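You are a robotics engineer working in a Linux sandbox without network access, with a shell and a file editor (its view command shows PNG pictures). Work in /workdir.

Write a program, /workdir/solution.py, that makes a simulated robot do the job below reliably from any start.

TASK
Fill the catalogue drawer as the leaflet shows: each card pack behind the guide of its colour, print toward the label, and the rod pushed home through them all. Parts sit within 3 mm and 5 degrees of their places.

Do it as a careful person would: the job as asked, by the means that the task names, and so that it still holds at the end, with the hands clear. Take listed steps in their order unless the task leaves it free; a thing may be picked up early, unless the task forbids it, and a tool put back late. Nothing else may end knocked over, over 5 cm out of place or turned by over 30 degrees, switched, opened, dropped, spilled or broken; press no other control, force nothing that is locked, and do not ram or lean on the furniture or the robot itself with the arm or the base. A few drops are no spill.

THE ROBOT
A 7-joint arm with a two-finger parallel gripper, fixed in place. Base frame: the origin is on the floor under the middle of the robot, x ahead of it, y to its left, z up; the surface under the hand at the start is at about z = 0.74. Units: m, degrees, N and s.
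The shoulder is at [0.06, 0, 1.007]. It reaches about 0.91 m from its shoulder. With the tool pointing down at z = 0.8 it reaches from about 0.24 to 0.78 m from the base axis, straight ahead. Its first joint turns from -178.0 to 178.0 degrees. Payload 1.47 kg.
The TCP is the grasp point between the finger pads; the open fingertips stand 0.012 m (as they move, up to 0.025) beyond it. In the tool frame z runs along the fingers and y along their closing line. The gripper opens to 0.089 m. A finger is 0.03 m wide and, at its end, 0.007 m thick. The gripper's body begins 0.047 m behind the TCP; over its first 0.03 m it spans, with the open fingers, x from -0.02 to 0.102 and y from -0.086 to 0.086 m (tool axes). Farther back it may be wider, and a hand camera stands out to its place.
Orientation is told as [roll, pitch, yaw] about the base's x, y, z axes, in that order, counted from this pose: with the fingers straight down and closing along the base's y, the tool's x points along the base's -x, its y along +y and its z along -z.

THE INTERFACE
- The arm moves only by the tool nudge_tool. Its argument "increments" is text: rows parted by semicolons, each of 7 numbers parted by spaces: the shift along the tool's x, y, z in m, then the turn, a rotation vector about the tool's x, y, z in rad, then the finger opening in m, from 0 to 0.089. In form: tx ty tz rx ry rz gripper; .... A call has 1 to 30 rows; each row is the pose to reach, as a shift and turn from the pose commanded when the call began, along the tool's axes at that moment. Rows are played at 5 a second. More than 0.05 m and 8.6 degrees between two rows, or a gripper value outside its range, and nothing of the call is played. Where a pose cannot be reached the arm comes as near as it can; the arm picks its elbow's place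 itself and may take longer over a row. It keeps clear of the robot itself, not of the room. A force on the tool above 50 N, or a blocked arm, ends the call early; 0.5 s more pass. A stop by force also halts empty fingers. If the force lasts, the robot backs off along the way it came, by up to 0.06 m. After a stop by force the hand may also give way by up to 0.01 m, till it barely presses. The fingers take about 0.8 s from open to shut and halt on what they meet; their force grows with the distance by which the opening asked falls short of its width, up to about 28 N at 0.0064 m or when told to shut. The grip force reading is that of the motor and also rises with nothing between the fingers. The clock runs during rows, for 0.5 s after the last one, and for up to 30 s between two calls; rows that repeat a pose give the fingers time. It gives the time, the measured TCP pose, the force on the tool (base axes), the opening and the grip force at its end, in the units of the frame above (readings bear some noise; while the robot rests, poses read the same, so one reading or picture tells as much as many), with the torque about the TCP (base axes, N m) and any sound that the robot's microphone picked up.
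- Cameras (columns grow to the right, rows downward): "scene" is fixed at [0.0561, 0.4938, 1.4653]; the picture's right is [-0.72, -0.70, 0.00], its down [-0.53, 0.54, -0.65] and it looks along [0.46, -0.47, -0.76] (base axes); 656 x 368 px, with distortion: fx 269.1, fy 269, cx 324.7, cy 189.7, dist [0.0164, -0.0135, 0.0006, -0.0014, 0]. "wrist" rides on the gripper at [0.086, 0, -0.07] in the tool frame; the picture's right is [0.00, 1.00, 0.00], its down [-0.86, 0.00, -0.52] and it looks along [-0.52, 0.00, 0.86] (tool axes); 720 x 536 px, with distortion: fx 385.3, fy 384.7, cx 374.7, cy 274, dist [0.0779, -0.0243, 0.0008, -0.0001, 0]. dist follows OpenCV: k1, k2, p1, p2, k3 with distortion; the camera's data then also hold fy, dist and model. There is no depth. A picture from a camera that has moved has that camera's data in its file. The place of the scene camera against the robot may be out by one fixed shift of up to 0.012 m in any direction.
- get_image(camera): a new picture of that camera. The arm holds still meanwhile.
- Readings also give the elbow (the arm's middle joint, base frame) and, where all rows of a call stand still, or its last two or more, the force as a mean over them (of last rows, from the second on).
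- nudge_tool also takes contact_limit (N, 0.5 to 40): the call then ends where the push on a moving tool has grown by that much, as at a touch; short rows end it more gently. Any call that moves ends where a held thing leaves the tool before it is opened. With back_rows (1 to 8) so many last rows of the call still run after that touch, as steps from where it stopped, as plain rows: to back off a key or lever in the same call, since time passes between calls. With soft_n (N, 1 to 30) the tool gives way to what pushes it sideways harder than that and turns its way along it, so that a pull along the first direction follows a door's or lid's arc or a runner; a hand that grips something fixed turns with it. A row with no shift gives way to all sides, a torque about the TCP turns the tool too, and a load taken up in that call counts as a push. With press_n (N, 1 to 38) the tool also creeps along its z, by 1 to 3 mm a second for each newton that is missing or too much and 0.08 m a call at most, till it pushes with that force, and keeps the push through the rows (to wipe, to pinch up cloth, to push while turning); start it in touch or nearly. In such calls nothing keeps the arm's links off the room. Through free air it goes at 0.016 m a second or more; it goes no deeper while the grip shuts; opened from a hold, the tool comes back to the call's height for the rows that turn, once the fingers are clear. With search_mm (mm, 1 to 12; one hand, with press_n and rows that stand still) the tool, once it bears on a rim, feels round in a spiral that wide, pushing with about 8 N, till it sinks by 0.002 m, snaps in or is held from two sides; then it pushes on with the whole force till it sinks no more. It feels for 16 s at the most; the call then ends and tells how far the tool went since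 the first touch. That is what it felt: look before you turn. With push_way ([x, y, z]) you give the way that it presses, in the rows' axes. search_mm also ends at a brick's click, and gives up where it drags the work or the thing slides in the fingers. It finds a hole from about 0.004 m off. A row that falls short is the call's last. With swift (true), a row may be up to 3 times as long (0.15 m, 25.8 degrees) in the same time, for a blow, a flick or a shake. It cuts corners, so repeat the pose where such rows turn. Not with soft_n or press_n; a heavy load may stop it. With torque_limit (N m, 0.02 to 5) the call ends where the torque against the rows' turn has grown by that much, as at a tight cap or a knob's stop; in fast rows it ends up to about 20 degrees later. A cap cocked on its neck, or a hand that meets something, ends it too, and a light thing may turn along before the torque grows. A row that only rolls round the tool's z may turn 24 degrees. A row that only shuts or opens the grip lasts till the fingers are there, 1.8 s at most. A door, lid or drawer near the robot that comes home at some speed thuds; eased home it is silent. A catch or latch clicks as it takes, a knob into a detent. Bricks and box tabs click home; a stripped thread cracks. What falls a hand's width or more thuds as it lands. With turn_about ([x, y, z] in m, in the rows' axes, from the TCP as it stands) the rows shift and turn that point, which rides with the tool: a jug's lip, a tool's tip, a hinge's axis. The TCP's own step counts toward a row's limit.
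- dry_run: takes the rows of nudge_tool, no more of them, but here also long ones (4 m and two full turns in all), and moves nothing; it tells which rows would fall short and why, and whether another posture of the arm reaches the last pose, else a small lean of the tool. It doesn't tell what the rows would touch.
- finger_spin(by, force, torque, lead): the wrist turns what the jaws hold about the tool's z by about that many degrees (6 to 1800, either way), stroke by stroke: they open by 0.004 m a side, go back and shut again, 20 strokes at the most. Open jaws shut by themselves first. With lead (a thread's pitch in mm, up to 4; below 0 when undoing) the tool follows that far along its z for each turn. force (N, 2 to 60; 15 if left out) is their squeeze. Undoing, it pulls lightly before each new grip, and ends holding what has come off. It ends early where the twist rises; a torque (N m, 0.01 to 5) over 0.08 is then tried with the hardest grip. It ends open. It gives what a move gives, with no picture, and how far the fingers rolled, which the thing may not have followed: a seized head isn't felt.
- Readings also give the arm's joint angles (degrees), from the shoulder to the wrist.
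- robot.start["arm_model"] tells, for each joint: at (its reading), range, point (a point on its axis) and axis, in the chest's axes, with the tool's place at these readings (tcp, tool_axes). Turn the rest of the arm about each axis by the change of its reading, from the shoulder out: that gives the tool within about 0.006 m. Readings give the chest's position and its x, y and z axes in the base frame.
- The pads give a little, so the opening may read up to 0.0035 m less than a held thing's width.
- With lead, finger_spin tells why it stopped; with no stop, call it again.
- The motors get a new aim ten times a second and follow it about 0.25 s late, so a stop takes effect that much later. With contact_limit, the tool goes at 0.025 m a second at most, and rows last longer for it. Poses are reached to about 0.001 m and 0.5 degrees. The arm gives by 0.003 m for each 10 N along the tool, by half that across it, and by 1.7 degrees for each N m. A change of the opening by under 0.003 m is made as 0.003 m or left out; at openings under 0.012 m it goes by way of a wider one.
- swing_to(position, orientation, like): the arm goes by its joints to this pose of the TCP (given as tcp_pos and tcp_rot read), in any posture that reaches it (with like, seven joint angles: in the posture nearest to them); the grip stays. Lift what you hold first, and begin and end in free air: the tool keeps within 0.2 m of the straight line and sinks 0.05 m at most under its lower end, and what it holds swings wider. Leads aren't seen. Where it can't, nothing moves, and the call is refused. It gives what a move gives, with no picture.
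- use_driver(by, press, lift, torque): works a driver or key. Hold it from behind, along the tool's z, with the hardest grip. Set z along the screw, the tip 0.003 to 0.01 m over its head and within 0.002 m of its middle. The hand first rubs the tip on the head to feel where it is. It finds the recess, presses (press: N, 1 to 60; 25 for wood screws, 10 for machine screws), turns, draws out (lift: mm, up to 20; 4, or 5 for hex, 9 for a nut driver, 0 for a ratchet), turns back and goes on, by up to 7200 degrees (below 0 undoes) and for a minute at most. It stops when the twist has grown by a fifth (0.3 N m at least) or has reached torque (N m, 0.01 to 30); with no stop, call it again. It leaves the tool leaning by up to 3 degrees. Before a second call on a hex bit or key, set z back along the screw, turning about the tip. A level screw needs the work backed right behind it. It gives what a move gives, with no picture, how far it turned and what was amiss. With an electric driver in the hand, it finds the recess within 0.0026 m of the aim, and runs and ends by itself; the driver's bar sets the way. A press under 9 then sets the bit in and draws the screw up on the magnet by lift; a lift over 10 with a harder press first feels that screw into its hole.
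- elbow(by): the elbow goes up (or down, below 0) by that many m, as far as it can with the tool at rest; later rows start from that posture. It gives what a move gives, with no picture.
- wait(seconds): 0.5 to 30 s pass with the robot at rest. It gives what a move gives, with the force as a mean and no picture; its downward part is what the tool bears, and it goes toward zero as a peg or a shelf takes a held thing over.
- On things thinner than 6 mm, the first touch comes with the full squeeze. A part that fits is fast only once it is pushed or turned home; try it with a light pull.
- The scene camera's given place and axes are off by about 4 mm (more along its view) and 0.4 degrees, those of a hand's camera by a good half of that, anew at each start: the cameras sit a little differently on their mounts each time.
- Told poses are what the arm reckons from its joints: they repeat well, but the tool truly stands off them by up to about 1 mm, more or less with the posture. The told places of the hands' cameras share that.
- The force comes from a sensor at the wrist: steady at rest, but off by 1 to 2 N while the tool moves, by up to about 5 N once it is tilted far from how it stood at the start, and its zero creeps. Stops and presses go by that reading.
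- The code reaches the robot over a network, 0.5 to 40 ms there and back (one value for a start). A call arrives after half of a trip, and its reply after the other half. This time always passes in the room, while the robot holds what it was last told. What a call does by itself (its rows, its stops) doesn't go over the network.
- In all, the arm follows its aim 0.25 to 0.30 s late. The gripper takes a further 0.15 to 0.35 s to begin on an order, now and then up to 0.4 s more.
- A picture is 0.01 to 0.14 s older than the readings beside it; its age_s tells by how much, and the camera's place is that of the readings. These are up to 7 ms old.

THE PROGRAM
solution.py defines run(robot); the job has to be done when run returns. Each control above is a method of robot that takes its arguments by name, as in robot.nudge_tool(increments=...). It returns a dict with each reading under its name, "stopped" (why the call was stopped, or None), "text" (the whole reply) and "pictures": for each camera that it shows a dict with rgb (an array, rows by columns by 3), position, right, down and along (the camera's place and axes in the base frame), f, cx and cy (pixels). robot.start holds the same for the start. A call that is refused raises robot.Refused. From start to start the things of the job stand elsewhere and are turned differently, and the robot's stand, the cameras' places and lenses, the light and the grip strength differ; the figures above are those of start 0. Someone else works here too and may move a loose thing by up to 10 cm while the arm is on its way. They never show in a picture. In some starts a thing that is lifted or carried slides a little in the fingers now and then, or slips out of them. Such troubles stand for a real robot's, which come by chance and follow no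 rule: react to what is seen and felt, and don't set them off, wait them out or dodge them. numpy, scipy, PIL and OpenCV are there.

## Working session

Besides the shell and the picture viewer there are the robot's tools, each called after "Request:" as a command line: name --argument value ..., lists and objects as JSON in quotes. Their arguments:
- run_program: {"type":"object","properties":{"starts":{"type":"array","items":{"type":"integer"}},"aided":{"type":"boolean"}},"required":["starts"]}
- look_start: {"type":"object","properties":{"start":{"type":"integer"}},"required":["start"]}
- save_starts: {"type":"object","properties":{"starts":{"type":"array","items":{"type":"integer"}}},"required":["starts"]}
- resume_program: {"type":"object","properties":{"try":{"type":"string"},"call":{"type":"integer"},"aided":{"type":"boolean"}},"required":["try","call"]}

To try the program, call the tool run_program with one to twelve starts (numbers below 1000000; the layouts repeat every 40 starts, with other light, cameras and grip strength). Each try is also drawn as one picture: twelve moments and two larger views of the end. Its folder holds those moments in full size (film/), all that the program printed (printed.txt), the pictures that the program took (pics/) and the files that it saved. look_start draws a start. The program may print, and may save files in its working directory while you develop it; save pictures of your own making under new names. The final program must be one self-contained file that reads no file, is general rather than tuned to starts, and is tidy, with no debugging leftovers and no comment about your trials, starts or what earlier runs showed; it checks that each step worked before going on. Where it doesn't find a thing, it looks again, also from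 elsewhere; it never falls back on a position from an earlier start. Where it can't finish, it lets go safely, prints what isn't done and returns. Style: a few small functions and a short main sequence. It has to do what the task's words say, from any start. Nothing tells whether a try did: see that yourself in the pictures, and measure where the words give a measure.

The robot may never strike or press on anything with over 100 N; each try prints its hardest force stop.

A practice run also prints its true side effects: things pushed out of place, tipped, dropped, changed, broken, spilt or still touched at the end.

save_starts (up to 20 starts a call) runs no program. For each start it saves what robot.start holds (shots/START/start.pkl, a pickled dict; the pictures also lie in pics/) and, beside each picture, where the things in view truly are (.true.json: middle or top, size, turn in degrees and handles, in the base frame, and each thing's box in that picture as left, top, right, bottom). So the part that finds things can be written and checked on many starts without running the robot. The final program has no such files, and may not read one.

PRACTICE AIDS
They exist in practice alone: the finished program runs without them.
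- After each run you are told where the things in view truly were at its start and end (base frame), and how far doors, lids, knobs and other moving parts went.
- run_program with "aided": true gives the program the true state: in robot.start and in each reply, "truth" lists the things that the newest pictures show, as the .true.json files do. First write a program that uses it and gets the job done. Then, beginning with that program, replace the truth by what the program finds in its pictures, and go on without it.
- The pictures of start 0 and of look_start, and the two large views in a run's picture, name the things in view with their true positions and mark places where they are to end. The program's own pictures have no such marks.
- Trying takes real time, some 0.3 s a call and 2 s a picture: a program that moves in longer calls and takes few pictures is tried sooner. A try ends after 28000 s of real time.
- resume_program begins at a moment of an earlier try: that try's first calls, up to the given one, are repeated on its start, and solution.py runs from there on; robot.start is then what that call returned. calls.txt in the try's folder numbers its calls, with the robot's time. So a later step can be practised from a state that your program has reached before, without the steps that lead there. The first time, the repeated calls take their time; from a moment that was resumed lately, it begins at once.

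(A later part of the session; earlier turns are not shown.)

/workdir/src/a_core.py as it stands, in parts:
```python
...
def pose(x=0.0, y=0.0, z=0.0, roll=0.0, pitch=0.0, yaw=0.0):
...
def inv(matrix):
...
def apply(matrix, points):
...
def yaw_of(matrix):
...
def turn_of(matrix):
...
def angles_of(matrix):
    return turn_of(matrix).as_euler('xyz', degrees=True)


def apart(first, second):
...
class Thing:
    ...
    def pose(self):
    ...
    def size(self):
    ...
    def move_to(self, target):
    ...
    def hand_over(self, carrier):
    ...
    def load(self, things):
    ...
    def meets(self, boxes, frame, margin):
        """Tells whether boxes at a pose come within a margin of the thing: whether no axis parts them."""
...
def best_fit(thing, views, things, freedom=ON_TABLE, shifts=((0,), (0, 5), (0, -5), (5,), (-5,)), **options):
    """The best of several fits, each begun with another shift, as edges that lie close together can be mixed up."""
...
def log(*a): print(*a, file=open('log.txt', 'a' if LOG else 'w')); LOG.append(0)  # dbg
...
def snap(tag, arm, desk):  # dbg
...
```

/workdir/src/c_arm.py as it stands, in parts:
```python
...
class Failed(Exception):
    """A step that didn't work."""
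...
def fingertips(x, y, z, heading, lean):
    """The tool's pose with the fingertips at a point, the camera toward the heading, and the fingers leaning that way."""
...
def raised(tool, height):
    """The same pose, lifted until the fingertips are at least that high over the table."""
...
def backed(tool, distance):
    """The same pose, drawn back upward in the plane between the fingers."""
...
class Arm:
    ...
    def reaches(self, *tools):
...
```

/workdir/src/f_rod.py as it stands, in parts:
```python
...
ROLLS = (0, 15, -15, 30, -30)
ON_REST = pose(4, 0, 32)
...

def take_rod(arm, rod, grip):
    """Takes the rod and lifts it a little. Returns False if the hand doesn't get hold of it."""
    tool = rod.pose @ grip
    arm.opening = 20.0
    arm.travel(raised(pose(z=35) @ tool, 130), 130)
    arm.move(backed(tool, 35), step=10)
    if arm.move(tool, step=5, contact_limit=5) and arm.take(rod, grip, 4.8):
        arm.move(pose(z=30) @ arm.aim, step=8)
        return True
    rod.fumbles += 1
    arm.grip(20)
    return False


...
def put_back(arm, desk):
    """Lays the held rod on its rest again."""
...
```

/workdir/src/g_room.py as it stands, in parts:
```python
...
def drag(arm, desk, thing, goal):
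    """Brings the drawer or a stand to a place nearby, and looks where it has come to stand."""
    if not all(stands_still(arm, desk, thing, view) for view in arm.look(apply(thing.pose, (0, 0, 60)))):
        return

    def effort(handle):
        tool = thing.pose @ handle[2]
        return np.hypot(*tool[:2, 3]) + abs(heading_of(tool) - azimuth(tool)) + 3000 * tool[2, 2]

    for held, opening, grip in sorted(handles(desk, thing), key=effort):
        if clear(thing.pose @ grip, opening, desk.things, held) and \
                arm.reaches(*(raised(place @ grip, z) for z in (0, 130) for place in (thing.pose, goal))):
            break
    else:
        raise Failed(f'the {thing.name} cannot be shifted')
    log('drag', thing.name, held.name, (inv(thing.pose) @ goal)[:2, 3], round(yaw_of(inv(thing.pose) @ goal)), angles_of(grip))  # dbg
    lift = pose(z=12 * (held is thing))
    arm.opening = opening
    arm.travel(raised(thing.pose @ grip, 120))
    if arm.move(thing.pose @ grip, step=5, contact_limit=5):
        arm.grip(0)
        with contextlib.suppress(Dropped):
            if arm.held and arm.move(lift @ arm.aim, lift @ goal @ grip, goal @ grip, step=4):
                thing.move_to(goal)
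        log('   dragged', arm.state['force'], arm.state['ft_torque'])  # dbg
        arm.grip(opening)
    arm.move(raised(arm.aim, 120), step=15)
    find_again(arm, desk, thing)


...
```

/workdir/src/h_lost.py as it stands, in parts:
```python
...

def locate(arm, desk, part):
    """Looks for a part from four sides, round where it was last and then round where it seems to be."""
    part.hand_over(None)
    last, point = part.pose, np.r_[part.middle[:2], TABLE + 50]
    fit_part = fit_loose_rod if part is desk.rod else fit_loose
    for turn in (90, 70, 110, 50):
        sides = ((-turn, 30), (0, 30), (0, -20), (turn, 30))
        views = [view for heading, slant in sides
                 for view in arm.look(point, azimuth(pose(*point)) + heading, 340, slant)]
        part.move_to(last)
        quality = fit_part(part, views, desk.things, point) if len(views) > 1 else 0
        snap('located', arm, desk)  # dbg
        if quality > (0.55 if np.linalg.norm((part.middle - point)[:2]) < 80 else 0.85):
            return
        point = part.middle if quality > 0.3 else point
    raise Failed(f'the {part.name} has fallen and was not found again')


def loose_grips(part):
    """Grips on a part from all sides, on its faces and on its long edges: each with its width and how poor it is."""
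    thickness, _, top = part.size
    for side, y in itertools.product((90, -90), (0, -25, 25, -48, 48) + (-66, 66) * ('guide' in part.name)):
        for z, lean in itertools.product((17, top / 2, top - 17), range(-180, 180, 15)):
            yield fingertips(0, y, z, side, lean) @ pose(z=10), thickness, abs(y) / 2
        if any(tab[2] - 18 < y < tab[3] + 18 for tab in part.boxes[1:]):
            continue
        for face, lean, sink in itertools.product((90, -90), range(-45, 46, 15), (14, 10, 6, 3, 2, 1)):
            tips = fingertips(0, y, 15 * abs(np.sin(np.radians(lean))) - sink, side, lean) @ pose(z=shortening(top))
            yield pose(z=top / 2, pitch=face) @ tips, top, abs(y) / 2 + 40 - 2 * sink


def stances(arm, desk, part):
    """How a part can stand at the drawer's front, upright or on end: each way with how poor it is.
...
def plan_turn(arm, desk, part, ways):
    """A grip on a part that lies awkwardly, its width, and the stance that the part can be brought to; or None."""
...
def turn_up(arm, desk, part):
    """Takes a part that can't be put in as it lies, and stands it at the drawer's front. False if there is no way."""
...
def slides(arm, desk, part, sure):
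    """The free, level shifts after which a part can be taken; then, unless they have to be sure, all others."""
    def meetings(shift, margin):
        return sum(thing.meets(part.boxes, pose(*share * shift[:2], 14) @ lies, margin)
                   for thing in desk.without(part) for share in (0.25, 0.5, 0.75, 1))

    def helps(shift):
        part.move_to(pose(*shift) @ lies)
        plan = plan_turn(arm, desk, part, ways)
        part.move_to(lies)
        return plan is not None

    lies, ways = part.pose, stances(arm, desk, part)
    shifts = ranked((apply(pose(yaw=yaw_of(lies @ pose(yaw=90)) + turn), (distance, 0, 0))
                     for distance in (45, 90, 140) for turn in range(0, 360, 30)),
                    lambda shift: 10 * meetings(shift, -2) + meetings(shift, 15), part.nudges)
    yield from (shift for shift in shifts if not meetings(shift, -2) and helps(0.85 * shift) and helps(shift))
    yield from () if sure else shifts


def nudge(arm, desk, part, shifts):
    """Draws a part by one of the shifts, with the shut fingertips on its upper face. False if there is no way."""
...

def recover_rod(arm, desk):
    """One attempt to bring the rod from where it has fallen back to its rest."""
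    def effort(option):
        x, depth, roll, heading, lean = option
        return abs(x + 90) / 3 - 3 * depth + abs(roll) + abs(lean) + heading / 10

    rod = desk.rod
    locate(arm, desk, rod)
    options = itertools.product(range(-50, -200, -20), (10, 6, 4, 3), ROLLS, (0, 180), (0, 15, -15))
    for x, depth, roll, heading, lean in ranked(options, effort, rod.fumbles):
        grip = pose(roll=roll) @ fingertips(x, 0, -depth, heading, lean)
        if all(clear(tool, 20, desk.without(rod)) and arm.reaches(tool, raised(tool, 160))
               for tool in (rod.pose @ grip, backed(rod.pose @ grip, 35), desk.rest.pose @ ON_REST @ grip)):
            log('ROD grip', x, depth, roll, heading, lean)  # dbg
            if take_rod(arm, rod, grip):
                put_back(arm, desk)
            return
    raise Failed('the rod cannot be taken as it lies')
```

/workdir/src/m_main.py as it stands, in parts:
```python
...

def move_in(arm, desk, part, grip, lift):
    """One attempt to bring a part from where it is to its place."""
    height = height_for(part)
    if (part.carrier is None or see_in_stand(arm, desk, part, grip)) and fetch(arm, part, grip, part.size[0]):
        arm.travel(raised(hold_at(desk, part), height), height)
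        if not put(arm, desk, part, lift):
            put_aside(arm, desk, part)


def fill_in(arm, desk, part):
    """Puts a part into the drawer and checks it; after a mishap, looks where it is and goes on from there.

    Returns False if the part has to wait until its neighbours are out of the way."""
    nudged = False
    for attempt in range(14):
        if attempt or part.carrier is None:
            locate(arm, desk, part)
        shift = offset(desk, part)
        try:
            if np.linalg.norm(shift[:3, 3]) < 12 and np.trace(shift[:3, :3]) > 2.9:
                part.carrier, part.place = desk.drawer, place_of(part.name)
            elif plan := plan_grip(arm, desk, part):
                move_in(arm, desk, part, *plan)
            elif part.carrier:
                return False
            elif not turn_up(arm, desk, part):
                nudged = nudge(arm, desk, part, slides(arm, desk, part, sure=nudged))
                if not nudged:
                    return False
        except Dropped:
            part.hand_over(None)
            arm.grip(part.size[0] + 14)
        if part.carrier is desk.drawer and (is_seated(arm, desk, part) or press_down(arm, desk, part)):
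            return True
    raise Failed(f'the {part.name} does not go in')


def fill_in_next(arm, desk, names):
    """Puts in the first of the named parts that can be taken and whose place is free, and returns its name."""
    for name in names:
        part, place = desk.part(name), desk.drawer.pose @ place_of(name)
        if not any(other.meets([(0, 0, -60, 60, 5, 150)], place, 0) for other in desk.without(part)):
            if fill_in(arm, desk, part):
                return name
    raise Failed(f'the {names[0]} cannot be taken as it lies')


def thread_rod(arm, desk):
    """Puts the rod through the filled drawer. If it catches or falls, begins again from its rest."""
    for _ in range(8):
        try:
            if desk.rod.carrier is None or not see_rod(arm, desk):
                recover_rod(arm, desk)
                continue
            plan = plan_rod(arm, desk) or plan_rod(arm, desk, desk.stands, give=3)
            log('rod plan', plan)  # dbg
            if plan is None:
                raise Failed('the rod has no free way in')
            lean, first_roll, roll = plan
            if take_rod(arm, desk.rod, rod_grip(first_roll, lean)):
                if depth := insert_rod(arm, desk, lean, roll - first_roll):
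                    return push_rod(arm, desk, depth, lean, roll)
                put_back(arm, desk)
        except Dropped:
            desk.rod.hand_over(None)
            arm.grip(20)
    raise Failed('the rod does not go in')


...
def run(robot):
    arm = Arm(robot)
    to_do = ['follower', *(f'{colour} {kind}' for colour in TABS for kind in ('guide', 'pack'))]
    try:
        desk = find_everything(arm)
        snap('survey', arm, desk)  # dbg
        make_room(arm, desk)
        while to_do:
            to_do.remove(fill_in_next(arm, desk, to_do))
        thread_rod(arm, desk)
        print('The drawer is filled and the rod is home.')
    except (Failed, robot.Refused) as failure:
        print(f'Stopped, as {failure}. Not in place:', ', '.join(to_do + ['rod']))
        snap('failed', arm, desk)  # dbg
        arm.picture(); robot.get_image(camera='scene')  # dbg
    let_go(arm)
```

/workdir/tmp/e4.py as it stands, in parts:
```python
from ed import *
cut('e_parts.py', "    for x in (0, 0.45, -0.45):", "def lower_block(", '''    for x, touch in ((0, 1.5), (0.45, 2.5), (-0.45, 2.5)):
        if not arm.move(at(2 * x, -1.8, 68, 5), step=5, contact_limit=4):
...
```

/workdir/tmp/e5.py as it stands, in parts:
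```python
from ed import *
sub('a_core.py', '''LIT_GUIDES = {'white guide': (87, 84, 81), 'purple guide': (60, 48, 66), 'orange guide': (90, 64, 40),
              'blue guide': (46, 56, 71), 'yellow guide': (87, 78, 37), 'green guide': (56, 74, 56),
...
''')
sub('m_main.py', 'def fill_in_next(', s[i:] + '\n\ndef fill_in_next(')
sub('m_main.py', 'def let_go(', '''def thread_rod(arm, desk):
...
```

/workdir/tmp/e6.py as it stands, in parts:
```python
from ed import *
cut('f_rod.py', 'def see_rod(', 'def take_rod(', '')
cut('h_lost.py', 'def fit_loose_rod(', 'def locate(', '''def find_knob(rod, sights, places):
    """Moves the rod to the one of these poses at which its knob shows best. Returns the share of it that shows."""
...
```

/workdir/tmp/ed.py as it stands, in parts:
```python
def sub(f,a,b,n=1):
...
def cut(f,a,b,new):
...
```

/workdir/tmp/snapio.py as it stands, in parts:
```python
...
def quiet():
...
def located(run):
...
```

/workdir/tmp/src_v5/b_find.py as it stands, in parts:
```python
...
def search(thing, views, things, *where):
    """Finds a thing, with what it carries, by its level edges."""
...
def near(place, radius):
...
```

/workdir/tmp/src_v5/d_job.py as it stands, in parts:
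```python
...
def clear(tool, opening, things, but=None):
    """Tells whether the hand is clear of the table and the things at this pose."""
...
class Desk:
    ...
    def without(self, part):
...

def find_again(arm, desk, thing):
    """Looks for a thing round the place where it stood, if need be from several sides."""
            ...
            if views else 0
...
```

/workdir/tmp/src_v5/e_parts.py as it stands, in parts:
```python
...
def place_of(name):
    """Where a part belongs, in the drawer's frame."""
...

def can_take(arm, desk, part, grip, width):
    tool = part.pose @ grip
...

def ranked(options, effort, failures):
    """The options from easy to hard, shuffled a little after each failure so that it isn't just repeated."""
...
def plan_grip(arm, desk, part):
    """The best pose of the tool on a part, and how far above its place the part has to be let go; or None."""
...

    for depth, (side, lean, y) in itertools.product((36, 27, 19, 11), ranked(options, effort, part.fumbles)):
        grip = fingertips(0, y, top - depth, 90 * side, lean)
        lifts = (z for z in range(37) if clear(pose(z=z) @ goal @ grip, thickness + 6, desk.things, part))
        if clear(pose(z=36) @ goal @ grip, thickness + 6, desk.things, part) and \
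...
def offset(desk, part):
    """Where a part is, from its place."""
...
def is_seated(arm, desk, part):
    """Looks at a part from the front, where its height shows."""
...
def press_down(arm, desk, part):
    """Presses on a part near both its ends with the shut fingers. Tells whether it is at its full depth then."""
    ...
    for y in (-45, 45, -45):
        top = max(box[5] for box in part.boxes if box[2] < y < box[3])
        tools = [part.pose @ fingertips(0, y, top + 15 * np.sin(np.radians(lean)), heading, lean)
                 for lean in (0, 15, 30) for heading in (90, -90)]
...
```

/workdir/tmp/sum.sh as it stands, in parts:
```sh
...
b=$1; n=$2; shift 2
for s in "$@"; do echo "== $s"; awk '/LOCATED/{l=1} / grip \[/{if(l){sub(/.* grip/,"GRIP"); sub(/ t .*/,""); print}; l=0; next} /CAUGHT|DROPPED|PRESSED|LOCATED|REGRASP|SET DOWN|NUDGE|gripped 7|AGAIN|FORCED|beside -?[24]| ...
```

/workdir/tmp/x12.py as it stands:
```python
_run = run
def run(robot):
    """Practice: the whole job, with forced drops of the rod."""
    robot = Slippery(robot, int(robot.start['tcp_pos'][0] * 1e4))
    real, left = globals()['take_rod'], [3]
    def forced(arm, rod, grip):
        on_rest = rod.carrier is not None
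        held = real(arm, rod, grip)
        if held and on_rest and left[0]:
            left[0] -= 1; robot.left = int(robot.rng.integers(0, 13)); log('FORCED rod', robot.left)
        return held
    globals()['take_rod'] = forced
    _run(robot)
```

```bash
cd /workdir/src && cp -r . ../tmp/src_v6 && PYTHONPATH=/workdir/tmp python - <<'E'
from ed import *
# neighbours refitted when a part is located
sub('d_job.py','''def find_again(arm''','''def search_near(thing, views, things, place):
    return search(thing, views, things, near(place, 150), yaw_of(place) + np.arange(-60, 61, 3)) if views else 0


def find_again(arm''')
sub('d_job.py','''search(thing, views, desk.things, near(before, 150), yaw_of(before) + np.arange(-60, 61, 3)) \\
            if views else 0
        log''','''search_near(thing, views, desk.things, before)
        log''')
sub('h_lost.py','''def locate(arm''','''def fit_neighbours(desk, part, views):
    """Finds anew the things round a loose part, as they may have been pushed."""
    for thing in (desk.drawer, desk.rest, *desk.stands):
        if thing.meets(part.boxes, part.pose, 60):
            before = thing.pose
            fits = [(0.5, before), (best_fit(thing, views, desk.things) + 0.03, thing.pose),
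                    (search_near(thing, views, desk.things, before), thing.pose)]
            thing.move_to(max(fits, key=lambda result: result[0])[1])
            if apart(before, thing.pose) > 2.5: log('AGAIN near', thing.name, (inv(before) @ thing.pose)[:2, 3])  # dbg


def locate(arm''')
sub('h_lost.py','''        snap('located', arm, desk)  # dbg
        if quality > (0.55 if np.linalg.norm((part.middle - point)[:2]) < 80 else 0.85):
            return
''','''        if quality > 0.4:
            fit_neighbours(desk, part, views)
        snap('located', arm, desk)  # dbg
        if quality > (0.55 if np.linalg.norm((part.middle - point)[:2]) < 80 else 0.85):
            return
''')
# shallow and tab grips
sub('e_parts.py','''    for depth, (side, lean, y) in itertools.product((36, 27, 19, 11), ranked(options, effort, part.fumbles)):
        grip = fingertips(0, y, top - depth, 90 * side, lean)
''','''    for depth, (side, lean, y) in itertools.product((36, 27, 19, 11, 2, 7, -6, -11), ranked(options, effort, part.fumbles)):
        if top - depth > min(top_at(part, y - 15), top_at(part, y + 15)) - 7:
            continue
        grip = fingertips(0, y, top - depth, 90 * side, lean)
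''')
sub('e_parts.py','''def can_take(''','''def top_at(part, y):
    return max([part.size[2]] + [box[5] for box in part.boxes if box[2] < y < box[3]])


def can_take(''')
sub('e_parts.py','''        top = max(box[5] for box in part.boxes if box[2] < y < box[3])
        tools = [part.pose @ fingertips(0, y, top + 15''','''        tools = [part.pose @ fingertips(0, y, top_at(part, y) + 15''')
sub('h_lost.py','itertools.product((17, top / 2, top - 17), range(-180, 180, 15))','itertools.product((17, top / 2, top - 17, top_at(part, y) - 3), range(-180, 180, 15))')
sub('h_lost.py','thickness, abs(y) / 2\n','thickness, abs(y) / 2 + max(z - 58, 0)\n')
sub('h_lost.py','''        return sum(thing.meets(part.boxes, pose(*share * shift[:2], 14) @ lies, margin)
                   for thing in desk.without(part) for share in (0.25, 0.5, 0.75, 1))
''','''        return sum(thing.meets(part.boxes, pose(*step[:2], 14) @ lies, margin)
                   for thing in close for step in np.linspace(shift / 12, shift, 12)) / 3
''')
sub('h_lost.py','''    lies, ways = part.pose, stances(arm, desk, part)
''','''    lies, ways = part.pose, stances(arm, desk, part)
    close = [thing for thing in desk.without(part) if thing.meets(part.boxes, lies, 160)]
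''')
cut('m_main.py','def fill_in(','def thread_rod','''def fill_in(arm, desk, part):
    """Puts a part into the drawer and checks it; after a mishap, looks where it is and goes on from there.

    Returns False if the part has to wait until its neighbours are out of the way."""
    nudged_at = []
    for attempt in range(12):
        if covered(desk.drawer.pose @ place_of(part.name), desk.without(part)):
            break
        if attempt or part.carrier is None:
            locate(arm, desk, part)
        shift = offset(desk, part)
        try:
            if np.linalg.norm(shift[:3, 3]) < 12 and np.trace(shift[:3, :3]) > 2.9:
                part.carrier, part.place = desk.drawer, place_of(part.name)
            elif plan := plan_grip(arm, desk, part):
                move_in(arm, desk, part, *plan)
            elif part.carrier:
                break
            elif not turn_up(arm, desk, part):
                stuck = any(apart(part.pose, place) < 4 for place in nudged_at)
                sure = nudged_at or any(hems_in(arm, desk, other, part) for other in desk.things)
                if stuck or not nudge(arm, desk, part, slides(arm, desk, part, sure)):
                    break
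                nudged_at.append(part.pose)
        except Dropped:
            part.hand_over(None)
            arm.grip(part.size[0] + 14)
        if part.carrier is desk.drawer and (is_seated(arm, desk, part) or press_down(arm, desk, part)):
            return True
    log('WAIT', part.name)  # dbg
    return False


def fill_in_next(arm, desk, parts):
    """Puts in the first of the parts, or else another, above all one that is in its way. Returns that part."""
    first, *others = parts
    if fill_in(arm, desk, first):
        return first
    for part in sorted(others, key=lambda other: not hems_in(arm, desk, other, first)) + [first, first]:
        if fill_in(arm, desk, part):
            return part
    raise Failed(f'the {first.name} cannot be taken as it lies')


''')
sub('m_main.py','def move_in(','''def covered(place, things):
    """Tells whether something lies in or over a part's place."""
    return any(thing.meets([(0, 0, -60, 60, 5, 150)], place, 0) for thing in things)


def hems_in(arm, desk, other, part):
    """Tells whether another part stands close to a loose one, and can be taken out of its stand."""
    return other.carrier in desk.stands and other.meets(part.boxes, part.pose, 25) and \\
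        not covered(other.pose, [part]) and plan_grip(arm, desk, other) is not None


def move_in(''')
sub('m_main.py','to_do.remove(fill_in_next(arm, desk, to_do))','to_do.remove(fill_in_next(arm, desk, [desk.part(name) for name in to_do]).name)')
E
cat ../tmp/t55.py
```

```text
from dbg import *
from h_lost import *
import time
class R: pass
for run,i,name in [('035_start210',15,'purple guide'),('035_start210',17,'purple guide'),('035_start210',19,'purple guide'),('035_start210',22,'purple guide'),('034_start118',-1,'blue guide')]:
    r=R(); r.start=pickle.load(open(f'/workdir/shots/{int(run[9:])%40}/start.pkl','rb')); arm=Arm(r)
    desk,*_=load_desk(run,i,Desk); part=desk.part(name); t=time.time()
    ways=stances(arm,desk,part); p=plan_turn(arm,desk,part,ways)
    print(run,i,len(ways),p and (apply(p[0],(0,0,25)),p[1],angles_of(part.pose@p[0])),round(time.time()-t,1))
    if not p: print('  ',next(slides(arm,desk,part,True),None),round(time.time()-t,1))
```

```bash
cd /workdir/tmp && cat >> snapio.py <<'E'
class R: pass
def arm_of(run):
    r=R(); r.start=pickle.load(open(f'/workdir/shots/{int(run[9:])%40}/start.pkl','rb')); return Arm(r)
E
cat > t63.py <<'E'
from snapio import *
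quiet()
for arg in sys.argv[1:]:
  run,ks=arg.split(':'); G=list(located(run)); arm=arm_of(run)
  for k in map(int,ks.split(',')):
    desk,part,views=G[k](); t=time.time(); fit_neighbours(desk,part,views)
    out=f'{run[9:]} {k} {part.name}: '
    if part is desk.rod:
        rod=part; n=np.zeros(4,int)
        for x, depth, roll, heading, lean in itertools.product(range(-50, -200, -20), (10, 6, 4, 3), ROLLS, (0, 180), (0, 15, -15)):
            grip = pose(roll=roll) @ fingertips(x, 0, -depth, heading, lean)
            n+=np.cumprod([clear(rod.pose@grip,20,desk.without(rod)),clear(backed(rod.pose@grip,35),20,desk.without(rod)),clear(desk.rest.pose@ON_REST@grip,20,desk.without(rod)),1])
        print(out,n,[(t.name,[(inv(t.pose)@rod.pose@pose(x))[:3,3].round() for x in (0,-200)]) for t in desk.things if t.carrier is None and t is not rod and t.meets(rod.boxes,rod.pose,40)]); continue
    p=plan_grip(arm,desk,part)
    if p: out+=f'grip {apply(p[0],(0,0,25)).round()} {angles_of(p[0]).round()} lift {p[1]}'
    else:
        p=plan_turn(arm,desk,part,stances(arm,desk,part))
        if p: out+=f'turn {apply(p[0],(0,0,25)).round()} {p[1]} {angles_of(part.pose@p[0]).round()}'
        else: out+=f'slide {next(slides(arm,desk,part,True),None)} hem {[o.name for o in desk.things if hems_in(arm,desk,o,part)]}'
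    print(out,round(time.time()-t))
E
python t63.py 039_start233:2,3,7,9,10,14 039_start232:3 039_start236:12 2>&1 | grep -v -i "gimbal\|angles_of"
```

```text
233 2 purple guide: grip [ 0. 44. 81.] [180. -30.  90.] lift 0 10
233 3 purple guide: grip [ 0. 44. 81.] [180. -40.  90.] lift 0 9
233 7 purple guide: slide [-139.05  -16.25    0.  ] hem [] 55
233 9 purple guide: slide None hem ['blue guide'] 51
233 10 purple guide: slide None hem ['blue guide'] 50
233 14 purple guide: slide None hem ['blue guide'] 44
232 3 rod:  [0 0 0 0] [('rod rest', [array([37., 36.,  8.]), array([-163.,   34.,    3.])]), ('guide stand', [array([132.,  91.,   8.]), array([329., 126.,   3.])])]
236 12 rod:  [0 0 0 0] [('drawer', [array([121., -93.,  10.]), array([ -77., -118.,    5.])]), ('rod rest', [array([  1., 162.,  10.]), array([-181.,   79.,    5.])])]
```

```bash
cd /workdir/src && PYTHONPATH=/workdir/tmp python - <<'E'
from ed import *
sub('m_main.py','def covered(place, things):','def covered(place, things, margin=0):')
sub('m_main.py','5, 150)], place, 0) for thing in things)','5, 150)], place, margin) for thing in things)')
sub('m_main.py','covered(other.pose, [part])','covered(other.pose, [part], -3)')
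sub('f_rod.py','def take_rod(arm, rod, grip):','def take_rod(arm, rod, grip, opening=20):')
sub('f_rod.py','    arm.opening = 20.0\n','    arm.opening = opening\n')
sub('f_rod.py','''    rod.fumbles += 1
    arm.grip(20)''','''    rod.fumbles += 1
    arm.grip(opening)''')
cut('h_lost.py','def recover_rod',None,'''def recover_rod(arm, desk):
    """One attempt to bring the rod from where it has fallen back to its rest."""
    def effort(option):
        x, depth, roll, heading, lean, opening = option
        return abs(x + 90) / 3 - 3 * depth + abs(roll) + abs(lean) + heading / 10 - 3 * opening

    rod = desk.rod
    locate(arm, desk, rod)
    options = itertools.product(range(-30, -200, -20), (10, 6, 4, 2), ROLLS, (0, 180), (0, 15, -15), (20, 11))
    for x, depth, roll, heading, lean, opening in ranked(options, effort, rod.fumbles):
        grip = pose(roll=roll) @ fingertips(x, 0, -depth, heading, lean)
        if all(clear(tool, opening, desk.without(rod)) and arm.reaches(tool, raised(tool, 160))
               for tool in (rod.pose @ grip, backed(rod.pose @ grip, 35), desk.rest.pose @ ON_REST @ grip)):
            log('ROD grip', x, depth, roll, heading, lean, opening)  # dbg
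            if take_rod(arm, rod, grip, opening):
                put_back(arm, desk)
            return
    raise Failed('the rod cannot be taken as it lies')
''')
sub('a_core.py','''    return turn_of(matrix).as_euler('xyz', degrees=True)''','''    return turn_of(matrix).as_euler('xyz', degrees=True)''')
E
echo "import warnings; warnings.simplefilter('ignore')  # dbg" >> a_core.py
grep -n "angles_of" [a-m]_*.py | grep -v dbg
cat > ../tmp/cfg.py <<'E'
SEED, ROWS = 2, (2, 18)
CHANCE = lambda n: 0.7 * ('guide' in n)
E
sed -i 's/def forced(arm, rod, grip):/def forced(arm, rod, *grip):/; s/real(arm, rod, grip)/real(arm, rod, *grip)/' ../tmp/x12.py
python build.py ../tmp/stress.py ../tmp/cfg.py ../tmp/x7.py; df -h /workdir | tail -1; rm -rf ../runs/03[3-6]_*/pics
```

```text
a_core.py:88:def angles_of(matrix):
c_arm.py:125:                                                 orientation=angles_of(above @ pose(pitch=180)).tolist())
c_arm.py:145:        thing.carrier, thing.place = self, pose(error[0, 3], 0, error[2, 3], pitch=angles_of(error)[1]) @ inv(grip)
1624 lines
/dev/vda        252G  4.1G   78G   6% /
```

Request:
run_program --starts '[233,225,228,230,232,235,209,217]'

```text
start 233: the program ran to its end; ended at 810 s after 377 calls; force stops 0; side effects: none; picture: runs/040_start233/film.png
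truly, at the start (base frame, m): catalogue drawer middle [0.654, 0.062, 0.787], turned -79.0 degrees; guide card middle [0.512, -0.293, 0.793], turned -84.0 degrees; card pack middle [0.652, 0.399, 0.783], turned -100.0 degrees; guide card middle [0.524, -0.4, 0.793], turned -84.0 degrees; card pack middle [0.453, 0.451, 0.783], turned -89.0 degrees; guide card middle [0.5, -0.185, 0.793], turned -84.0 degrees; card pack middle [0.457, 0.283, 0.783], turned -89.0 degrees; guide card middle [0.516, -0.329, 0.793], turned -84.0 degrees; card pack middle [0.643, 0.344, 0.783], turned -100.0 degrees; guide card middle [0.504, -0.221, 0.793], turned -84.0 degrees; card pack middle [0.456, 0.339, 0.783], turned -89.0 degrees; guide card middle [0.52, -0.364, 0.793], turned -84.0 degrees; card pack middle [0.662, 0.454, 0.783], turned -100.0 degrees; guide card middle [0.508, -0.257, 0.793], turned -84.0 degrees; card pack middle [0.454, 0.395, 0.783], turned -89.0 degrees; follower block middle [0.634, 0.289, 0.785], turned -100.0 degrees
truly, at the end (base frame, m): catalogue drawer middle [0.654, 0.062, 0.787], turned -79.0 degrees; guide card middle [0.512, -0.292, 0.793], turned -84.0 degrees; card pack middle [0.652, 0.399, 0.783], turned -100.0 degrees; guide card middle [0.524, -0.401, 0.793], turned -84.0 degrees; card pack middle [0.453, 0.451, 0.783], turned -89.0 degrees; guide card middle [0.662, 0.026, 0.801], turned -79.0 degrees; card pack middle [0.457, 0.283, 0.783], turned -89.0 degrees; guide card middle [0.516, -0.328, 0.793], turned -84.0 degrees; card pack middle [0.643, 0.344, 0.783], turned -100.0 degrees; guide card middle [0.668, 0.004, 0.811], turned -86.0 degrees; card pack middle [0.456, 0.339, 0.783], turned -89.0 degrees; guide card middle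 [0.642, 0.12, 0.801], turned -79.0 degrees; card pack middle [0.641, 0.134, 0.791], turned -79.0 degrees; guide card middle [0.636, 0.151, 0.801], turned -79.0 degrees; card pack middle [0.633, 0.166, 0.791], turned -79.0 degrees; follower block middle [0.63, 0.186, 0.793], turned -79.0 degrees
Stopped, as the arm could not get there. Not in place: orange guide, orange pack, blue guide, blue pack, yellow pack, green guide, green pack, red guide, red pack, rod

start 225: the program ran to its end; ended at 2154 s after 893 calls; force stops 0; side effects: none; picture: runs/040_start225/film.png
truly, at the start (base frame, m): catalogue drawer middle [0.535, -0.122, 0.787], turned -94.0 degrees; guide card middle [0.424, -0.486, 0.793], turned -99.0 degrees; card pack middle [0.564, 0.226, 0.783], turned -72.0 degrees; guide card middle [0.406, -0.593, 0.793], turned -99.0 degrees; card pack middle [0.329, 0.279, 0.783], turned -80.0 degrees; guide card middle [0.442, -0.379, 0.793], turned -99.0 degrees; card pack middle [0.357, 0.114, 0.783], turned -80.0 degrees; guide card middle [0.418, -0.522, 0.793], turned -99.0 degrees; card pack middle [0.582, 0.173, 0.783], turned -72.0 degrees; guide card middle [0.436, -0.415, 0.793], turned -99.0 degrees; card pack middle [0.348, 0.169, 0.783], turned -80.0 degrees; guide card middle [0.412, -0.557, 0.793], turned -99.0 degrees; card pack middle [0.546, 0.279, 0.783], turned -72.0 degrees; guide card middle [0.43, -0.451, 0.793], turned -99.0 degrees; card pack middle [0.339, 0.224, 0.783], turned -80.0 degrees; follower block middle [0.599, 0.12, 0.785], turned -72.0 degrees
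truly, at the end (base frame, m): catalogue drawer middle [0.536, -0.122, 0.787], turned -88.0 degrees; guide card middle [0.539, -0.224, 0.801], turned -88.0 degrees; card pack middle [0.539, -0.209, 0.791], turned -87.0 degrees; guide card middle [0.538, -0.192, 0.801], turned -88.0 degrees; card pack middle [0.537, -0.175, 0.791], turned -88.0 degrees; guide card middle [0.538, -0.16, 0.801], turned -88.0 degrees; card pack middle [0.536, -0.144, 0.791], turned -89.0 degrees; guide card middle [0.537, -0.128, 0.801], turned -88.0 degrees; card pack middle [0.537, -0.109, 0.791], turned -88.0 degrees; guide card middle [0.535, -0.096, 0.801], turned -88.0 degrees; card pack middle [0.534, -0.079, 0.791], turned -88.0 degrees; guide card middle [0.534, -0.064, 0.801], turned -88.0 degrees; card pack middle [0.534, -0.048, 0.791], turned -89.0 degrees; guide card middle [0.534, -0.032, 0.801], turned -88.0 degrees; card pack middle [0.532, -0.016, 0.791], turned -88.0 degrees; follower block middle [0.533, 0.004, 0.793], turned -88.0 degrees
The drawer is filled and the rod is home.

start 228: the program ran to its end; ended at 1462 s after 698 calls; force stops 0; side effects: none; picture: runs/040_start228/film.png
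truly, at the start (base frame, m): catalogue drawer middle [0.605, -0.008, 0.787], turned -77.0 degrees; guide card middle [0.466, -0.343, 0.793], turned -69.0 degrees; card pack middle [0.575, 0.314, 0.783], turned -99.0 degrees; guide card middle [0.504, -0.444, 0.793], turned -69.0 degrees; card pack middle [0.376, 0.365, 0.783], turned -87.0 degrees; guide card middle [0.428, -0.242, 0.793], turned -69.0 degrees; card pack middle [0.387, 0.197, 0.783], turned -87.0 degrees; guide card middle [0.479, -0.377, 0.793], turned -69.0 degrees; card pack middle [0.566, 0.259, 0.783], turned -99.0 degrees; guide card middle [0.441, -0.276, 0.793], turned -69.0 degrees; card pack middle [0.383, 0.253, 0.783], turned -87.0 degrees; guide card middle [0.492, -0.41, 0.793], turned -69.0 degrees; card pack middle [0.583, 0.37, 0.783], turned -99.0 degrees; guide card middle [0.454, -0.309, 0.793], turned -69.0 degrees; card pack middle [0.38, 0.309, 0.783], turned -87.0 degrees; follower block middle [0.557, 0.204, 0.785], turned -99.0 degrees
truly, at the end (base frame, m): catalogue drawer middle [0.606, -0.008, 0.787], turned -78.0 degrees; guide card middle [0.628, -0.107, 0.801], turned -78.0 degrees; card pack middle [0.625, -0.089, 0.791], turned -77.0 degrees; guide card middle [0.621, -0.076, 0.801], turned -78.0 degrees; card pack middle [0.617, -0.06, 0.791], turned -78.0 degrees; guide card middle [0.614, -0.045, 0.801], turned -78.0 degrees; card pack middle [0.61, -0.029, 0.791], turned -78.0 degrees; guide card middle [0.608, -0.013, 0.801], turned -77.0 degrees; card pack middle [0.604, 0.001, 0.791], turned -78.0 degrees; guide card middle [0.601, 0.018, 0.801], turned -78.0 degrees; card pack middle [0.596, 0.033, 0.791], turned -78.0 degrees; guide card middle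 [0.594, 0.049, 0.801], turned -78.0 degrees; card pack middle [0.59, 0.065, 0.791], turned -76.0 degrees; guide card middle [0.587, 0.081, 0.801], turned -78.0 degrees; card pack middle [0.583, 0.096, 0.791], turned -77.0 degrees; follower block middle [0.579, 0.115, 0.793], turned -77.0 degrees
The drawer is filled and the rod is home.

start 230: the program ran to its end; ended at 1483 s after 770 calls; force stops 0; side effects: none; picture: runs/040_start230/film.png
truly, at the start (base frame, m): catalogue drawer middle [0.594, -0.062, 0.787], turned -82.0 degrees; guide card middle [0.485, -0.424, 0.793], turned -70.0 degrees; card pack middle [0.637, 0.319, 0.783], turned -97.0 degrees; guide card middle [0.522, -0.525, 0.793], turned -70.0 degrees; card pack middle [0.395, 0.365, 0.783], turned -94.0 degrees; guide card middle [0.448, -0.322, 0.793], turned -70.0 degrees; card pack middle [0.383, 0.197, 0.783], turned -94.0 degrees; guide card middle [0.497, -0.458, 0.793], turned -70.0 degrees; card pack middle [0.631, 0.263, 0.783], turned -97.0 degrees; guide card middle [0.46, -0.356, 0.793], turned -70.0 degrees; card pack middle [0.387, 0.253, 0.783], turned -94.0 degrees; guide card middle [0.509, -0.491, 0.793], turned -70.0 degrees; card pack middle [0.644, 0.374, 0.783], turned -97.0 degrees; guide card middle [0.472, -0.39, 0.793], turned -70.0 degrees; card pack middle [0.391, 0.309, 0.783], turned -94.0 degrees; follower block middle [0.624, 0.208, 0.785], turned -97.0 degrees
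truly, at the end (base frame, m): catalogue drawer middle [0.595, -0.062, 0.787], turned -83.0 degrees; guide card middle [0.484, -0.421, 0.793], turned -70.0 degrees; card pack middle [0.637, 0.319, 0.783], turned -97.0 degrees; guide card middle [0.607, -0.132, 0.825], turned -82.0 degrees; card pack middle [0.61, -0.178, 0.871], turned -83.0 degrees; guide card middle [0.6, -0.099, 0.801], turned -83.0 degrees; card pack middle [0.598, -0.084, 0.791], turned -82.0 degrees; guide card middle [0.596, -0.067, 0.801], turned -83.0 degrees; card pack middle [0.594, -0.051, 0.791], turned -83.0 degrees; guide card middle [0.592, -0.036, 0.801], turned -83.0 degrees; card pack middle [0.588, -0.02, 0.791], turned -82.0 degrees; guide card middle [0.587, -0.004, 0.801], turned -83.0 degrees; card pack middle [0.585, 0.011, 0.791], turned -81.0 degrees; guide card middle [0.584, 0.028, 0.801], turned -83.0 degrees; card pack middle [0.581, 0.042, 0.791], turned -82.0 degrees; follower block middle [0.579, 0.064, 0.793], turned -83.0 degrees
Stopped, as the green guide cannot be taken as it lies. Not in place: green guide, green pack, red guide, red pack, rod

start 232: the program ran to its end; ended at 1065 s after 594 calls; force stops 0; side effects: none; picture: runs/040_start232/film.png
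truly, at the start (base frame, m): catalogue drawer middle [0.663, -0.029, 0.787], turned -99.0 degrees; guide card middle [0.575, -0.363, 0.793], turned -102.0 degrees; card pack middle [0.706, 0.29, 0.783], turned -82.0 degrees; guide card middle [0.552, -0.469, 0.793], turned -102.0 degrees; card pack middle [0.496, 0.394, 0.783], turned -85.0 degrees; guide card middle [0.598, -0.258, 0.793], turned -102.0 degrees; card pack middle [0.509, 0.226, 0.783], turned -85.0 degrees; guide card middle [0.568, -0.398, 0.793], turned -102.0 degrees; card pack middle [0.714, 0.235, 0.783], turned -82.0 degrees; guide card middle [0.591, -0.293, 0.793], turned -102.0 degrees; card pack middle [0.504, 0.282, 0.783], turned -85.0 degrees; guide card middle [0.56, -0.433, 0.793], turned -102.0 degrees; card pack middle [0.698, 0.346, 0.783], turned -82.0 degrees; guide card middle [0.583, -0.328, 0.793], turned -102.0 degrees; card pack middle [0.5, 0.338, 0.783], turned -85.0 degrees; follower block middle [0.722, 0.179, 0.785], turned -82.0 degrees
truly, at the end (base frame, m): catalogue drawer middle [0.663, -0.03, 0.787], turned -79.0 degrees; guide card middle [0.682, -0.129, 0.801], turned -79.0 degrees; card pack middle [0.68, -0.112, 0.791], turned -79.0 degrees; guide card middle [0.676, -0.098, 0.801], turned -79.0 degrees; card pack middle [0.672, -0.082, 0.791], turned -79.0 degrees; guide card middle [0.67, -0.066, 0.801], turned -79.0 degrees; card pack middle [0.667, -0.048, 0.791], turned -79.0 degrees; guide card middle [0.664, -0.035, 0.801], turned -79.0 degrees; card pack middle [0.66, -0.016, 0.791], turned -79.0 degrees; guide card middle [0.658, -0.003, 0.801], turned -79.0 degrees; card pack middle [0.655, 0.011, 0.791], turned -79.0 degrees; guide card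 middle [0.653, 0.028, 0.801], turned -79.0 degrees; card pack middle [0.649, 0.044, 0.791], turned -80.0 degrees; guide card middle [0.647, 0.059, 0.801], turned -79.0 degrees; card pack middle [0.644, 0.074, 0.791], turned -79.0 degrees; follower block middle [0.64, 0.094, 0.793], turned -80.0 degrees
The drawer is filled and the rod is home.

start 235: the program ran to its end; ended at 1908 s after 884 calls; force stops 0; side effects: none; picture: runs/040_start235/film.png
truly, at the start (base frame, m): catalogue drawer middle [0.535, -0.005, 0.787], turned -92.0 degrees; guide card middle [0.518, -0.351, 0.793], turned -122.0 degrees; card pack middle [0.615, 0.337, 0.783], turned -98.0 degrees; guide card middle [0.461, -0.442, 0.793], turned -122.0 degrees; card pack middle [0.381, 0.424, 0.783], turned -90.0 degrees; guide card middle [0.575, -0.259, 0.793], turned -122.0 degrees; card pack middle [0.381, 0.256, 0.783], turned -90.0 degrees; guide card middle [0.499, -0.381, 0.793], turned -122.0 degrees; card pack middle [0.608, 0.281, 0.783], turned -98.0 degrees; guide card middle [0.556, -0.289, 0.793], turned -122.0 degrees; card pack middle [0.381, 0.312, 0.783], turned -90.0 degrees; guide card middle [0.48, -0.412, 0.793], turned -122.0 degrees; card pack middle [0.622, 0.392, 0.783], turned -98.0 degrees; guide card middle [0.537, -0.32, 0.793], turned -122.0 degrees; card pack middle [0.381, 0.368, 0.783], turned -90.0 degrees; follower block middle [0.6, 0.226, 0.785], turned -98.0 degrees
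truly, at the end (base frame, m): catalogue drawer middle [0.536, -0.006, 0.787], turned -114.0 degrees; guide card middle [0.495, -0.099, 0.801], turned -114.0 degrees; card pack middle [0.501, -0.085, 0.791], turned -114.0 degrees; guide card middle [0.508, -0.07, 0.801], turned -114.0 degrees; card pack middle [0.515, -0.052, 0.791], turned -114.0 degrees; guide card middle [0.52, -0.04, 0.801], turned -114.0 degrees; card pack middle [0.528, -0.024, 0.791], turned -114.0 degrees; guide card middle [0.534, -0.011, 0.801], turned -114.0 degrees; card pack middle [0.541, 0.004, 0.791], turned -114.0 degrees; guide card middle [0.547, 0.018, 0.801], turned -114.0 degrees; card pack middle [0.553, 0.035, 0.791], turned -114.0 degrees; guide card middle [0.56, 0.047, 0.801], turned -114.0 degrees; card pack middle [0.566, 0.063, 0.791], turned -114.0 degrees; guide card middle [0.573, 0.076, 0.801], turned -114.0 degrees; card pack middle [0.579, 0.09, 0.791], turned -115.0 degrees; follower block middle [0.587, 0.109, 0.793], turned -114.0 degrees
The drawer is filled and the rod is home.

start 209: the program ran to its end; ended at 1164 s after 626 calls; force stops 0; side effects: none; picture: runs/040_start209/film.png
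truly, at the start (base frame, m): catalogue drawer middle [0.601, 0.037, 0.787], turned -114.0 degrees; guide card middle [0.408, -0.344, 0.793], turned -107.0 degrees; card pack middle [0.584, 0.369, 0.783], turned -77.0 degrees; guide card middle [0.377, -0.448, 0.793], turned -107.0 degrees; card pack middle [0.379, 0.416, 0.783], turned -81.0 degrees; guide card middle [0.439, -0.241, 0.793], turned -107.0 degrees; card pack middle [0.405, 0.251, 0.783], turned -81.0 degrees; guide card middle [0.398, -0.379, 0.793], turned -107.0 degrees; card pack middle [0.597, 0.315, 0.783], turned -77.0 degrees; guide card middle [0.429, -0.275, 0.793], turned -107.0 degrees; card pack middle [0.396, 0.306, 0.783], turned -81.0 degrees; guide card middle [0.388, -0.413, 0.793], turned -107.0 degrees; card pack middle [0.572, 0.424, 0.783], turned -77.0 degrees; guide card middle [0.419, -0.31, 0.793], turned -107.0 degrees; card pack middle [0.388, 0.361, 0.783], turned -81.0 degrees; follower block middle [0.609, 0.26, 0.785], turned -77.0 degrees
truly, at the end (base frame, m): catalogue drawer middle [0.601, 0.041, 0.787], turned -103.0 degrees; guide card middle [0.578, -0.059, 0.801], turned -103.0 degrees; card pack middle [0.583, -0.042, 0.791], turned -103.0 degrees; guide card middle [0.586, -0.027, 0.801], turned -103.0 degrees; card pack middle [0.588, -0.011, 0.791], turned -104.0 degrees; guide card middle [0.592, 0.004, 0.801], turned -103.0 degrees; card pack middle [0.596, 0.02, 0.791], turned -103.0 degrees; guide card middle [0.6, 0.035, 0.801], turned -103.0 degrees; card pack middle [0.604, 0.052, 0.791], turned -103.0 degrees; guide card middle [0.607, 0.066, 0.801], turned -103.0 degrees; card pack middle [0.609, 0.082, 0.791], turned -103.0 degrees;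 guide card middle [0.614, 0.097, 0.801], turned -103.0 degrees; card pack middle [0.618, 0.112, 0.791], turned -103.0 degrees; guide card middle [0.621, 0.129, 0.801], turned -103.0 degrees; card pack middle [0.624, 0.144, 0.791], turned -103.0 degrees; follower block middle [0.629, 0.163, 0.793], turned -103.0 degrees
Stopped, as the rod has no free way in. Not in place: rod

start 217: the program ran to its end; ended at 915 s after 456 calls; force stops 0; side effects: none; picture: runs/040_start217/film.png
truly, at the start (base frame, m): catalogue drawer middle [0.626, -0.089, 0.787], turned -89.0 degrees; guide card middle [0.433, -0.376, 0.793], turned -93.0 degrees; card pack middle [0.689, 0.266, 0.783], turned -102.0 degrees; guide card middle [0.428, -0.484, 0.793], turned -93.0 degrees; card pack middle [0.458, 0.329, 0.783], turned -94.0 degrees; guide card middle [0.438, -0.268, 0.793], turned -93.0 degrees; card pack middle [0.446, 0.162, 0.783], turned -94.0 degrees; guide card middle [0.431, -0.412, 0.793], turned -93.0 degrees; card pack middle [0.677, 0.211, 0.783], turned -102.0 degrees; guide card middle [0.436, -0.304, 0.793], turned -93.0 degrees; card pack middle [0.45, 0.217, 0.783], turned -94.0 degrees; guide card middle [0.43, -0.448, 0.793], turned -93.0 degrees; card pack middle [0.7, 0.321, 0.783], turned -102.0 degrees; guide card middle [0.434, -0.34, 0.793], turned -93.0 degrees; card pack middle [0.454, 0.273, 0.783], turned -94.0 degrees; follower block middle [0.665, 0.156, 0.785], turned -102.0 degrees
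truly, at the end (base frame, m): catalogue drawer middle [0.626, -0.089, 0.787], turned -89.0 degrees; guide card middle [0.433, -0.375, 0.793], turned -92.0 degrees; card pack middle [0.689, 0.266, 0.783], turned -102.0 degrees; guide card middle [0.428, -0.484, 0.793], turned -92.0 degrees; card pack middle [0.458, 0.329, 0.783], turned -94.0 degrees; guide card middle [0.437, -0.267, 0.793], turned -92.0 degrees; card pack middle [0.446, 0.162, 0.783], turned -94.0 degrees; guide card middle [0.431, -0.411, 0.793], turned -92.0 degrees; card pack middle [0.677, 0.211, 0.783], turned -102.0 degrees; guide card middle [0.498, -0.214, 0.787], turned -98.0 degrees; card pack middle [0.626, -0.047, 0.791], turned -90.0 degrees; guide card middle [0.626, -0.031, 0.801], turned -89.0 degrees; card pack middle [0.626, -0.015, 0.791], turned -90.0 degrees; guide card middle [0.625, 0.001, 0.801], turned -89.0 degrees; card pack middle [0.625, 0.016, 0.791], turned -90.0 degrees; follower block middle [0.624, 0.037, 0.793], turned -89.0 degrees
Stopped, as the orange guide has fallen and was not found again. Not in place: orange guide, blue guide, blue pack, yellow guide, yellow pack, green guide, green pack, red guide, red pack, rod
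```

```bash
cd /workdir && sed -i 's/|ROD\/'"'"'/|ROD|WAIT\/'"'"'/; s/PRESSED|ROD)/PRESSED|ROD|WAIT)/' tmp/sum.sh; for s in 233 225 228 230 232 235 209 217; do echo -n "$s: $(grep -c ^DROPPED runs/040_start$s/log.txt) "; done; echo; tmp/sum.sh 040 60 233 230 217 | grep -v "^FORCED\|^PRESSED\|^$" | cut -c1-330
```

```text
233: 4 225: 6 228: 3 230: 1 232: 4 235: 10 209: 4 217: 1 
== 233
DROPPED [566 -72 949] 136 | LOC 0.95 0.52 [542 -169 768] [-178 -73 96]
NUDGE white guide [537 -133 759] [-27 35 0.] [180 0. 72] | LOC 0.97 0.49 [542 -168 768] [-178 -73 96]
WAIT white guide | GRIP [0. 0. 39] [180 0. 90]
DROPPED [665 26 896] 309 | LOC 0.91 0.24 [644 22 783] [-25 -1 -79] | GRIP [0. 0. 39] [180 -15 90] | LOC 0.93 0.53 [542 -168 768] [-177 -73 95] | REGRASP 75 [157 -42 23] [-90 -12 180] | GRIP [3 5 37] [-90 0. 45] |  gripped 75 18 [-0, -0, 1] | down 1 | LOC 0.79 0.23 [711 -32 820] [-89 -12 101] | GRIP [0. -38 39] [180 -40 90]
DROPPED [547 -253 950] 584 | LOC 0.83 0.06 [521 -363 748] [0.5 2 -83] | LOC 0.79 0.06 [520 -363 747] [-0 2 -83] | GRIP [0. 0. 39] [180 0. 90] |  beside -2
DROPPED [600 -14 948] 723 | LOC 0.97 0.37 [543 -135 741] [-111 -90 0.] | REGRASP 75 [180 -45 -21] [-90 -12 180] | GRIP [3 -42 37] [-90 0. 45] |  gripped 75 17 [1, -1, 3]
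== 230
AGAIN guide stand 0.56 [0.8 -0] -0
CAUGHT purple pack 47 | down  | LOC 0.93 0.64 [618 -175 834] [0. 0. -82] | GRIP [0. 0. 48] [180 0. 90]
DROPPED [603 -130 914] 574 | LOC 0.64 0.04 [585 -104 745] [-25 -2 -80]
WAIT green guide | GRIP [0. -20 48] [180 10 90]
CAUGHT green pack 70 | down 0.6 | LOC 0.89 0.47 [609 -176 834] [0.2 0.1 -82] | GRIP [0. 0. 56] [180 0. 90]
CAUGHT green pack 66 | down 1 | LOC 0.88 0.49 [609 -177 834] [0.2 -0 -82] | GRIP [0. 0. 56] [180 0. 90]
CAUGHT green pack 67 | down 1 | LOC 0.87 0.49 [609 -177 834] [0.1 -0 -82] | GRIP [0. 0. 56] [180 0. 90]
CAUGHT green pack 68 | down 3 | LOC 0.91 0.48 [609 -176 834] [0.1 0. -82] | GRIP [0. 0. 56] [180 0. 90]
CAUGHT green pack 67 | down 0.7 | LOC 0.88 0.48 [609 -176 834] [0.1 0. -82] | GRIP [0. 0. 56] [180 0. 90]
CAUGHT green pack 114 | down 0.6 | LOC 0.9 0.49 [610 -176 834] [0.1 0. -82] | GRIP [0. 0. 56] [180 0. 90]
CAUGHT green pack 67 | down  | LOC 0.86 0.49 [610 -177 834] [0.1 -0 -82] | GRIP [0. 0. 56] [180 0. 90]
CAUGHT green pack 68 | down 1 | LOC 0.87 0.48 [609 -177 834] [0.2 -0 -82] | GRIP [0. 0. 56] [180 0. 90]
CAUGHT green pack 67 | down 0.5 | LOC 0.87 0.49 [610 -177 834] [0.1 -0 -82] | GRIP [0. 0. 56] [180 0. 90]
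CAUGHT green pack 68 | down 5 | LOC 0.86 0.48 [608 -177 834] [0.1 -0 -83] | GRIP [0. 0. 56] [180 0. 90]
CAUGHT green pack 115 | down 0.2 | LOC 0.87 0.49 [610 -177 834] [0.1 -0 -82] | GRIP [0. 0. 56] [180 0. 90]
CAUGHT green pack 68 | down 1
WAIT green pack
WAIT red guide
WAIT red pack | LOC 0.73 0.04 [582 -102 736] [-27 -1 -79]
WAIT green guide | LOC 0.71 0.04 [582 -98 738] [-28 -0 -75]
WAIT green guide
== 217
DROPPED [555 -152 949] 275 | LOC 0.7 0.04 [569 -129 732] [-0 6 -179] | GRIP [0. 0. 81] [180 0. 90] | LOC 0.66 0.04 [565 -128 731] [-1 3 180] | GRIP [0. 0. 81] [180 0. 90] | LOC 0.7 0.05 [556 -129 730] [-0 1 -179] | GRIP [0. 0. 81] [180 0. 90] | LOC 0.65 0.05 [556 -128 731] [-1 1 -179] | GRIP [0. -3 81] [180 0. 90] | LOC 0.84 0.0
WAIT orange guide | LOC 0.72 0.12 [627 -58 738] [3 1 90] | LOC 0.79 0.17 [587 -126 745] [0.8 17 -179] | LOC 0.82 0.12 [627 -53 817] [180 -13 -88] | LOC 0.81 0.17 [578 -124 734] [-0 18 -179]
```

```bash
cd /workdir && tail -6 runs/040_start233/log.txt | cut -c1-200; tail -3 runs/040_start233/calls.txt | cut -c1-250;  grep -n "drag\|AGAIN\|rod" runs/040_start209/log.txt | cut -c1-120; cd tmp; python lv.py 040_start230 1; cp a.png b.png; python lv.py 040_start217 0
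```

```text
REGRASP 75 [180.  -45.  -21.9] [-90. -12. 180.]
orange guide grip [  3.2 -42.6  37.5] [-90.   0.  45.] t 761.1
   gripped 75.9 17.8 [1.1, -1.7, 3.2]
  swing True [36.8, 28.4, -37.4, 85.2, -16.9, 67.5, -91.8] [  8.6  26.5   0.   80.7 -34.2  74.2 -82.6]
  stop  [-2.4 -2.  -8.9] [-0.7, 1.5, 12.2]
  stop row 3: the force on the [   1.5    0.6 -144. ] [0.5, -0.6, -0.4]
375 805.7 s nudge_tool
376 807.2 s nudge_tool
377 809.8 s nudge_tool
11:rod rest 0.71 [ 388.7 -154.4] -87.7 [ 1.3  0.2  0.4  0.1 -0.1 -0. ]
12:colours 0.09187669576410182 ['rod', 'green guide', 'purple guide', 'blue guide', 'red guide', 'white guide', 'orange 
17:drag drawer drawer [-0. -0.] 12 [180.   0. 180.]
18:   dragged [-1.0, -0.1, -4.2] [-0.16, 0.24, -0.13]
19:AGAIN drawer 0.91 [0.1 0. ] 0.2
161:AGAIN near rod rest [ 2.9 -0.2]
202:AGAIN near guide stand [-0.5  3. ]
226:AGAIN guide stand 0.58 [20.   1.2] -3.0
251:   rod rest 0.74 [-1.7 -0.6] -0.2
252:rod seen 0.94 [-2.   0.1 32. ] t 1162.1
253:rod plan None
```

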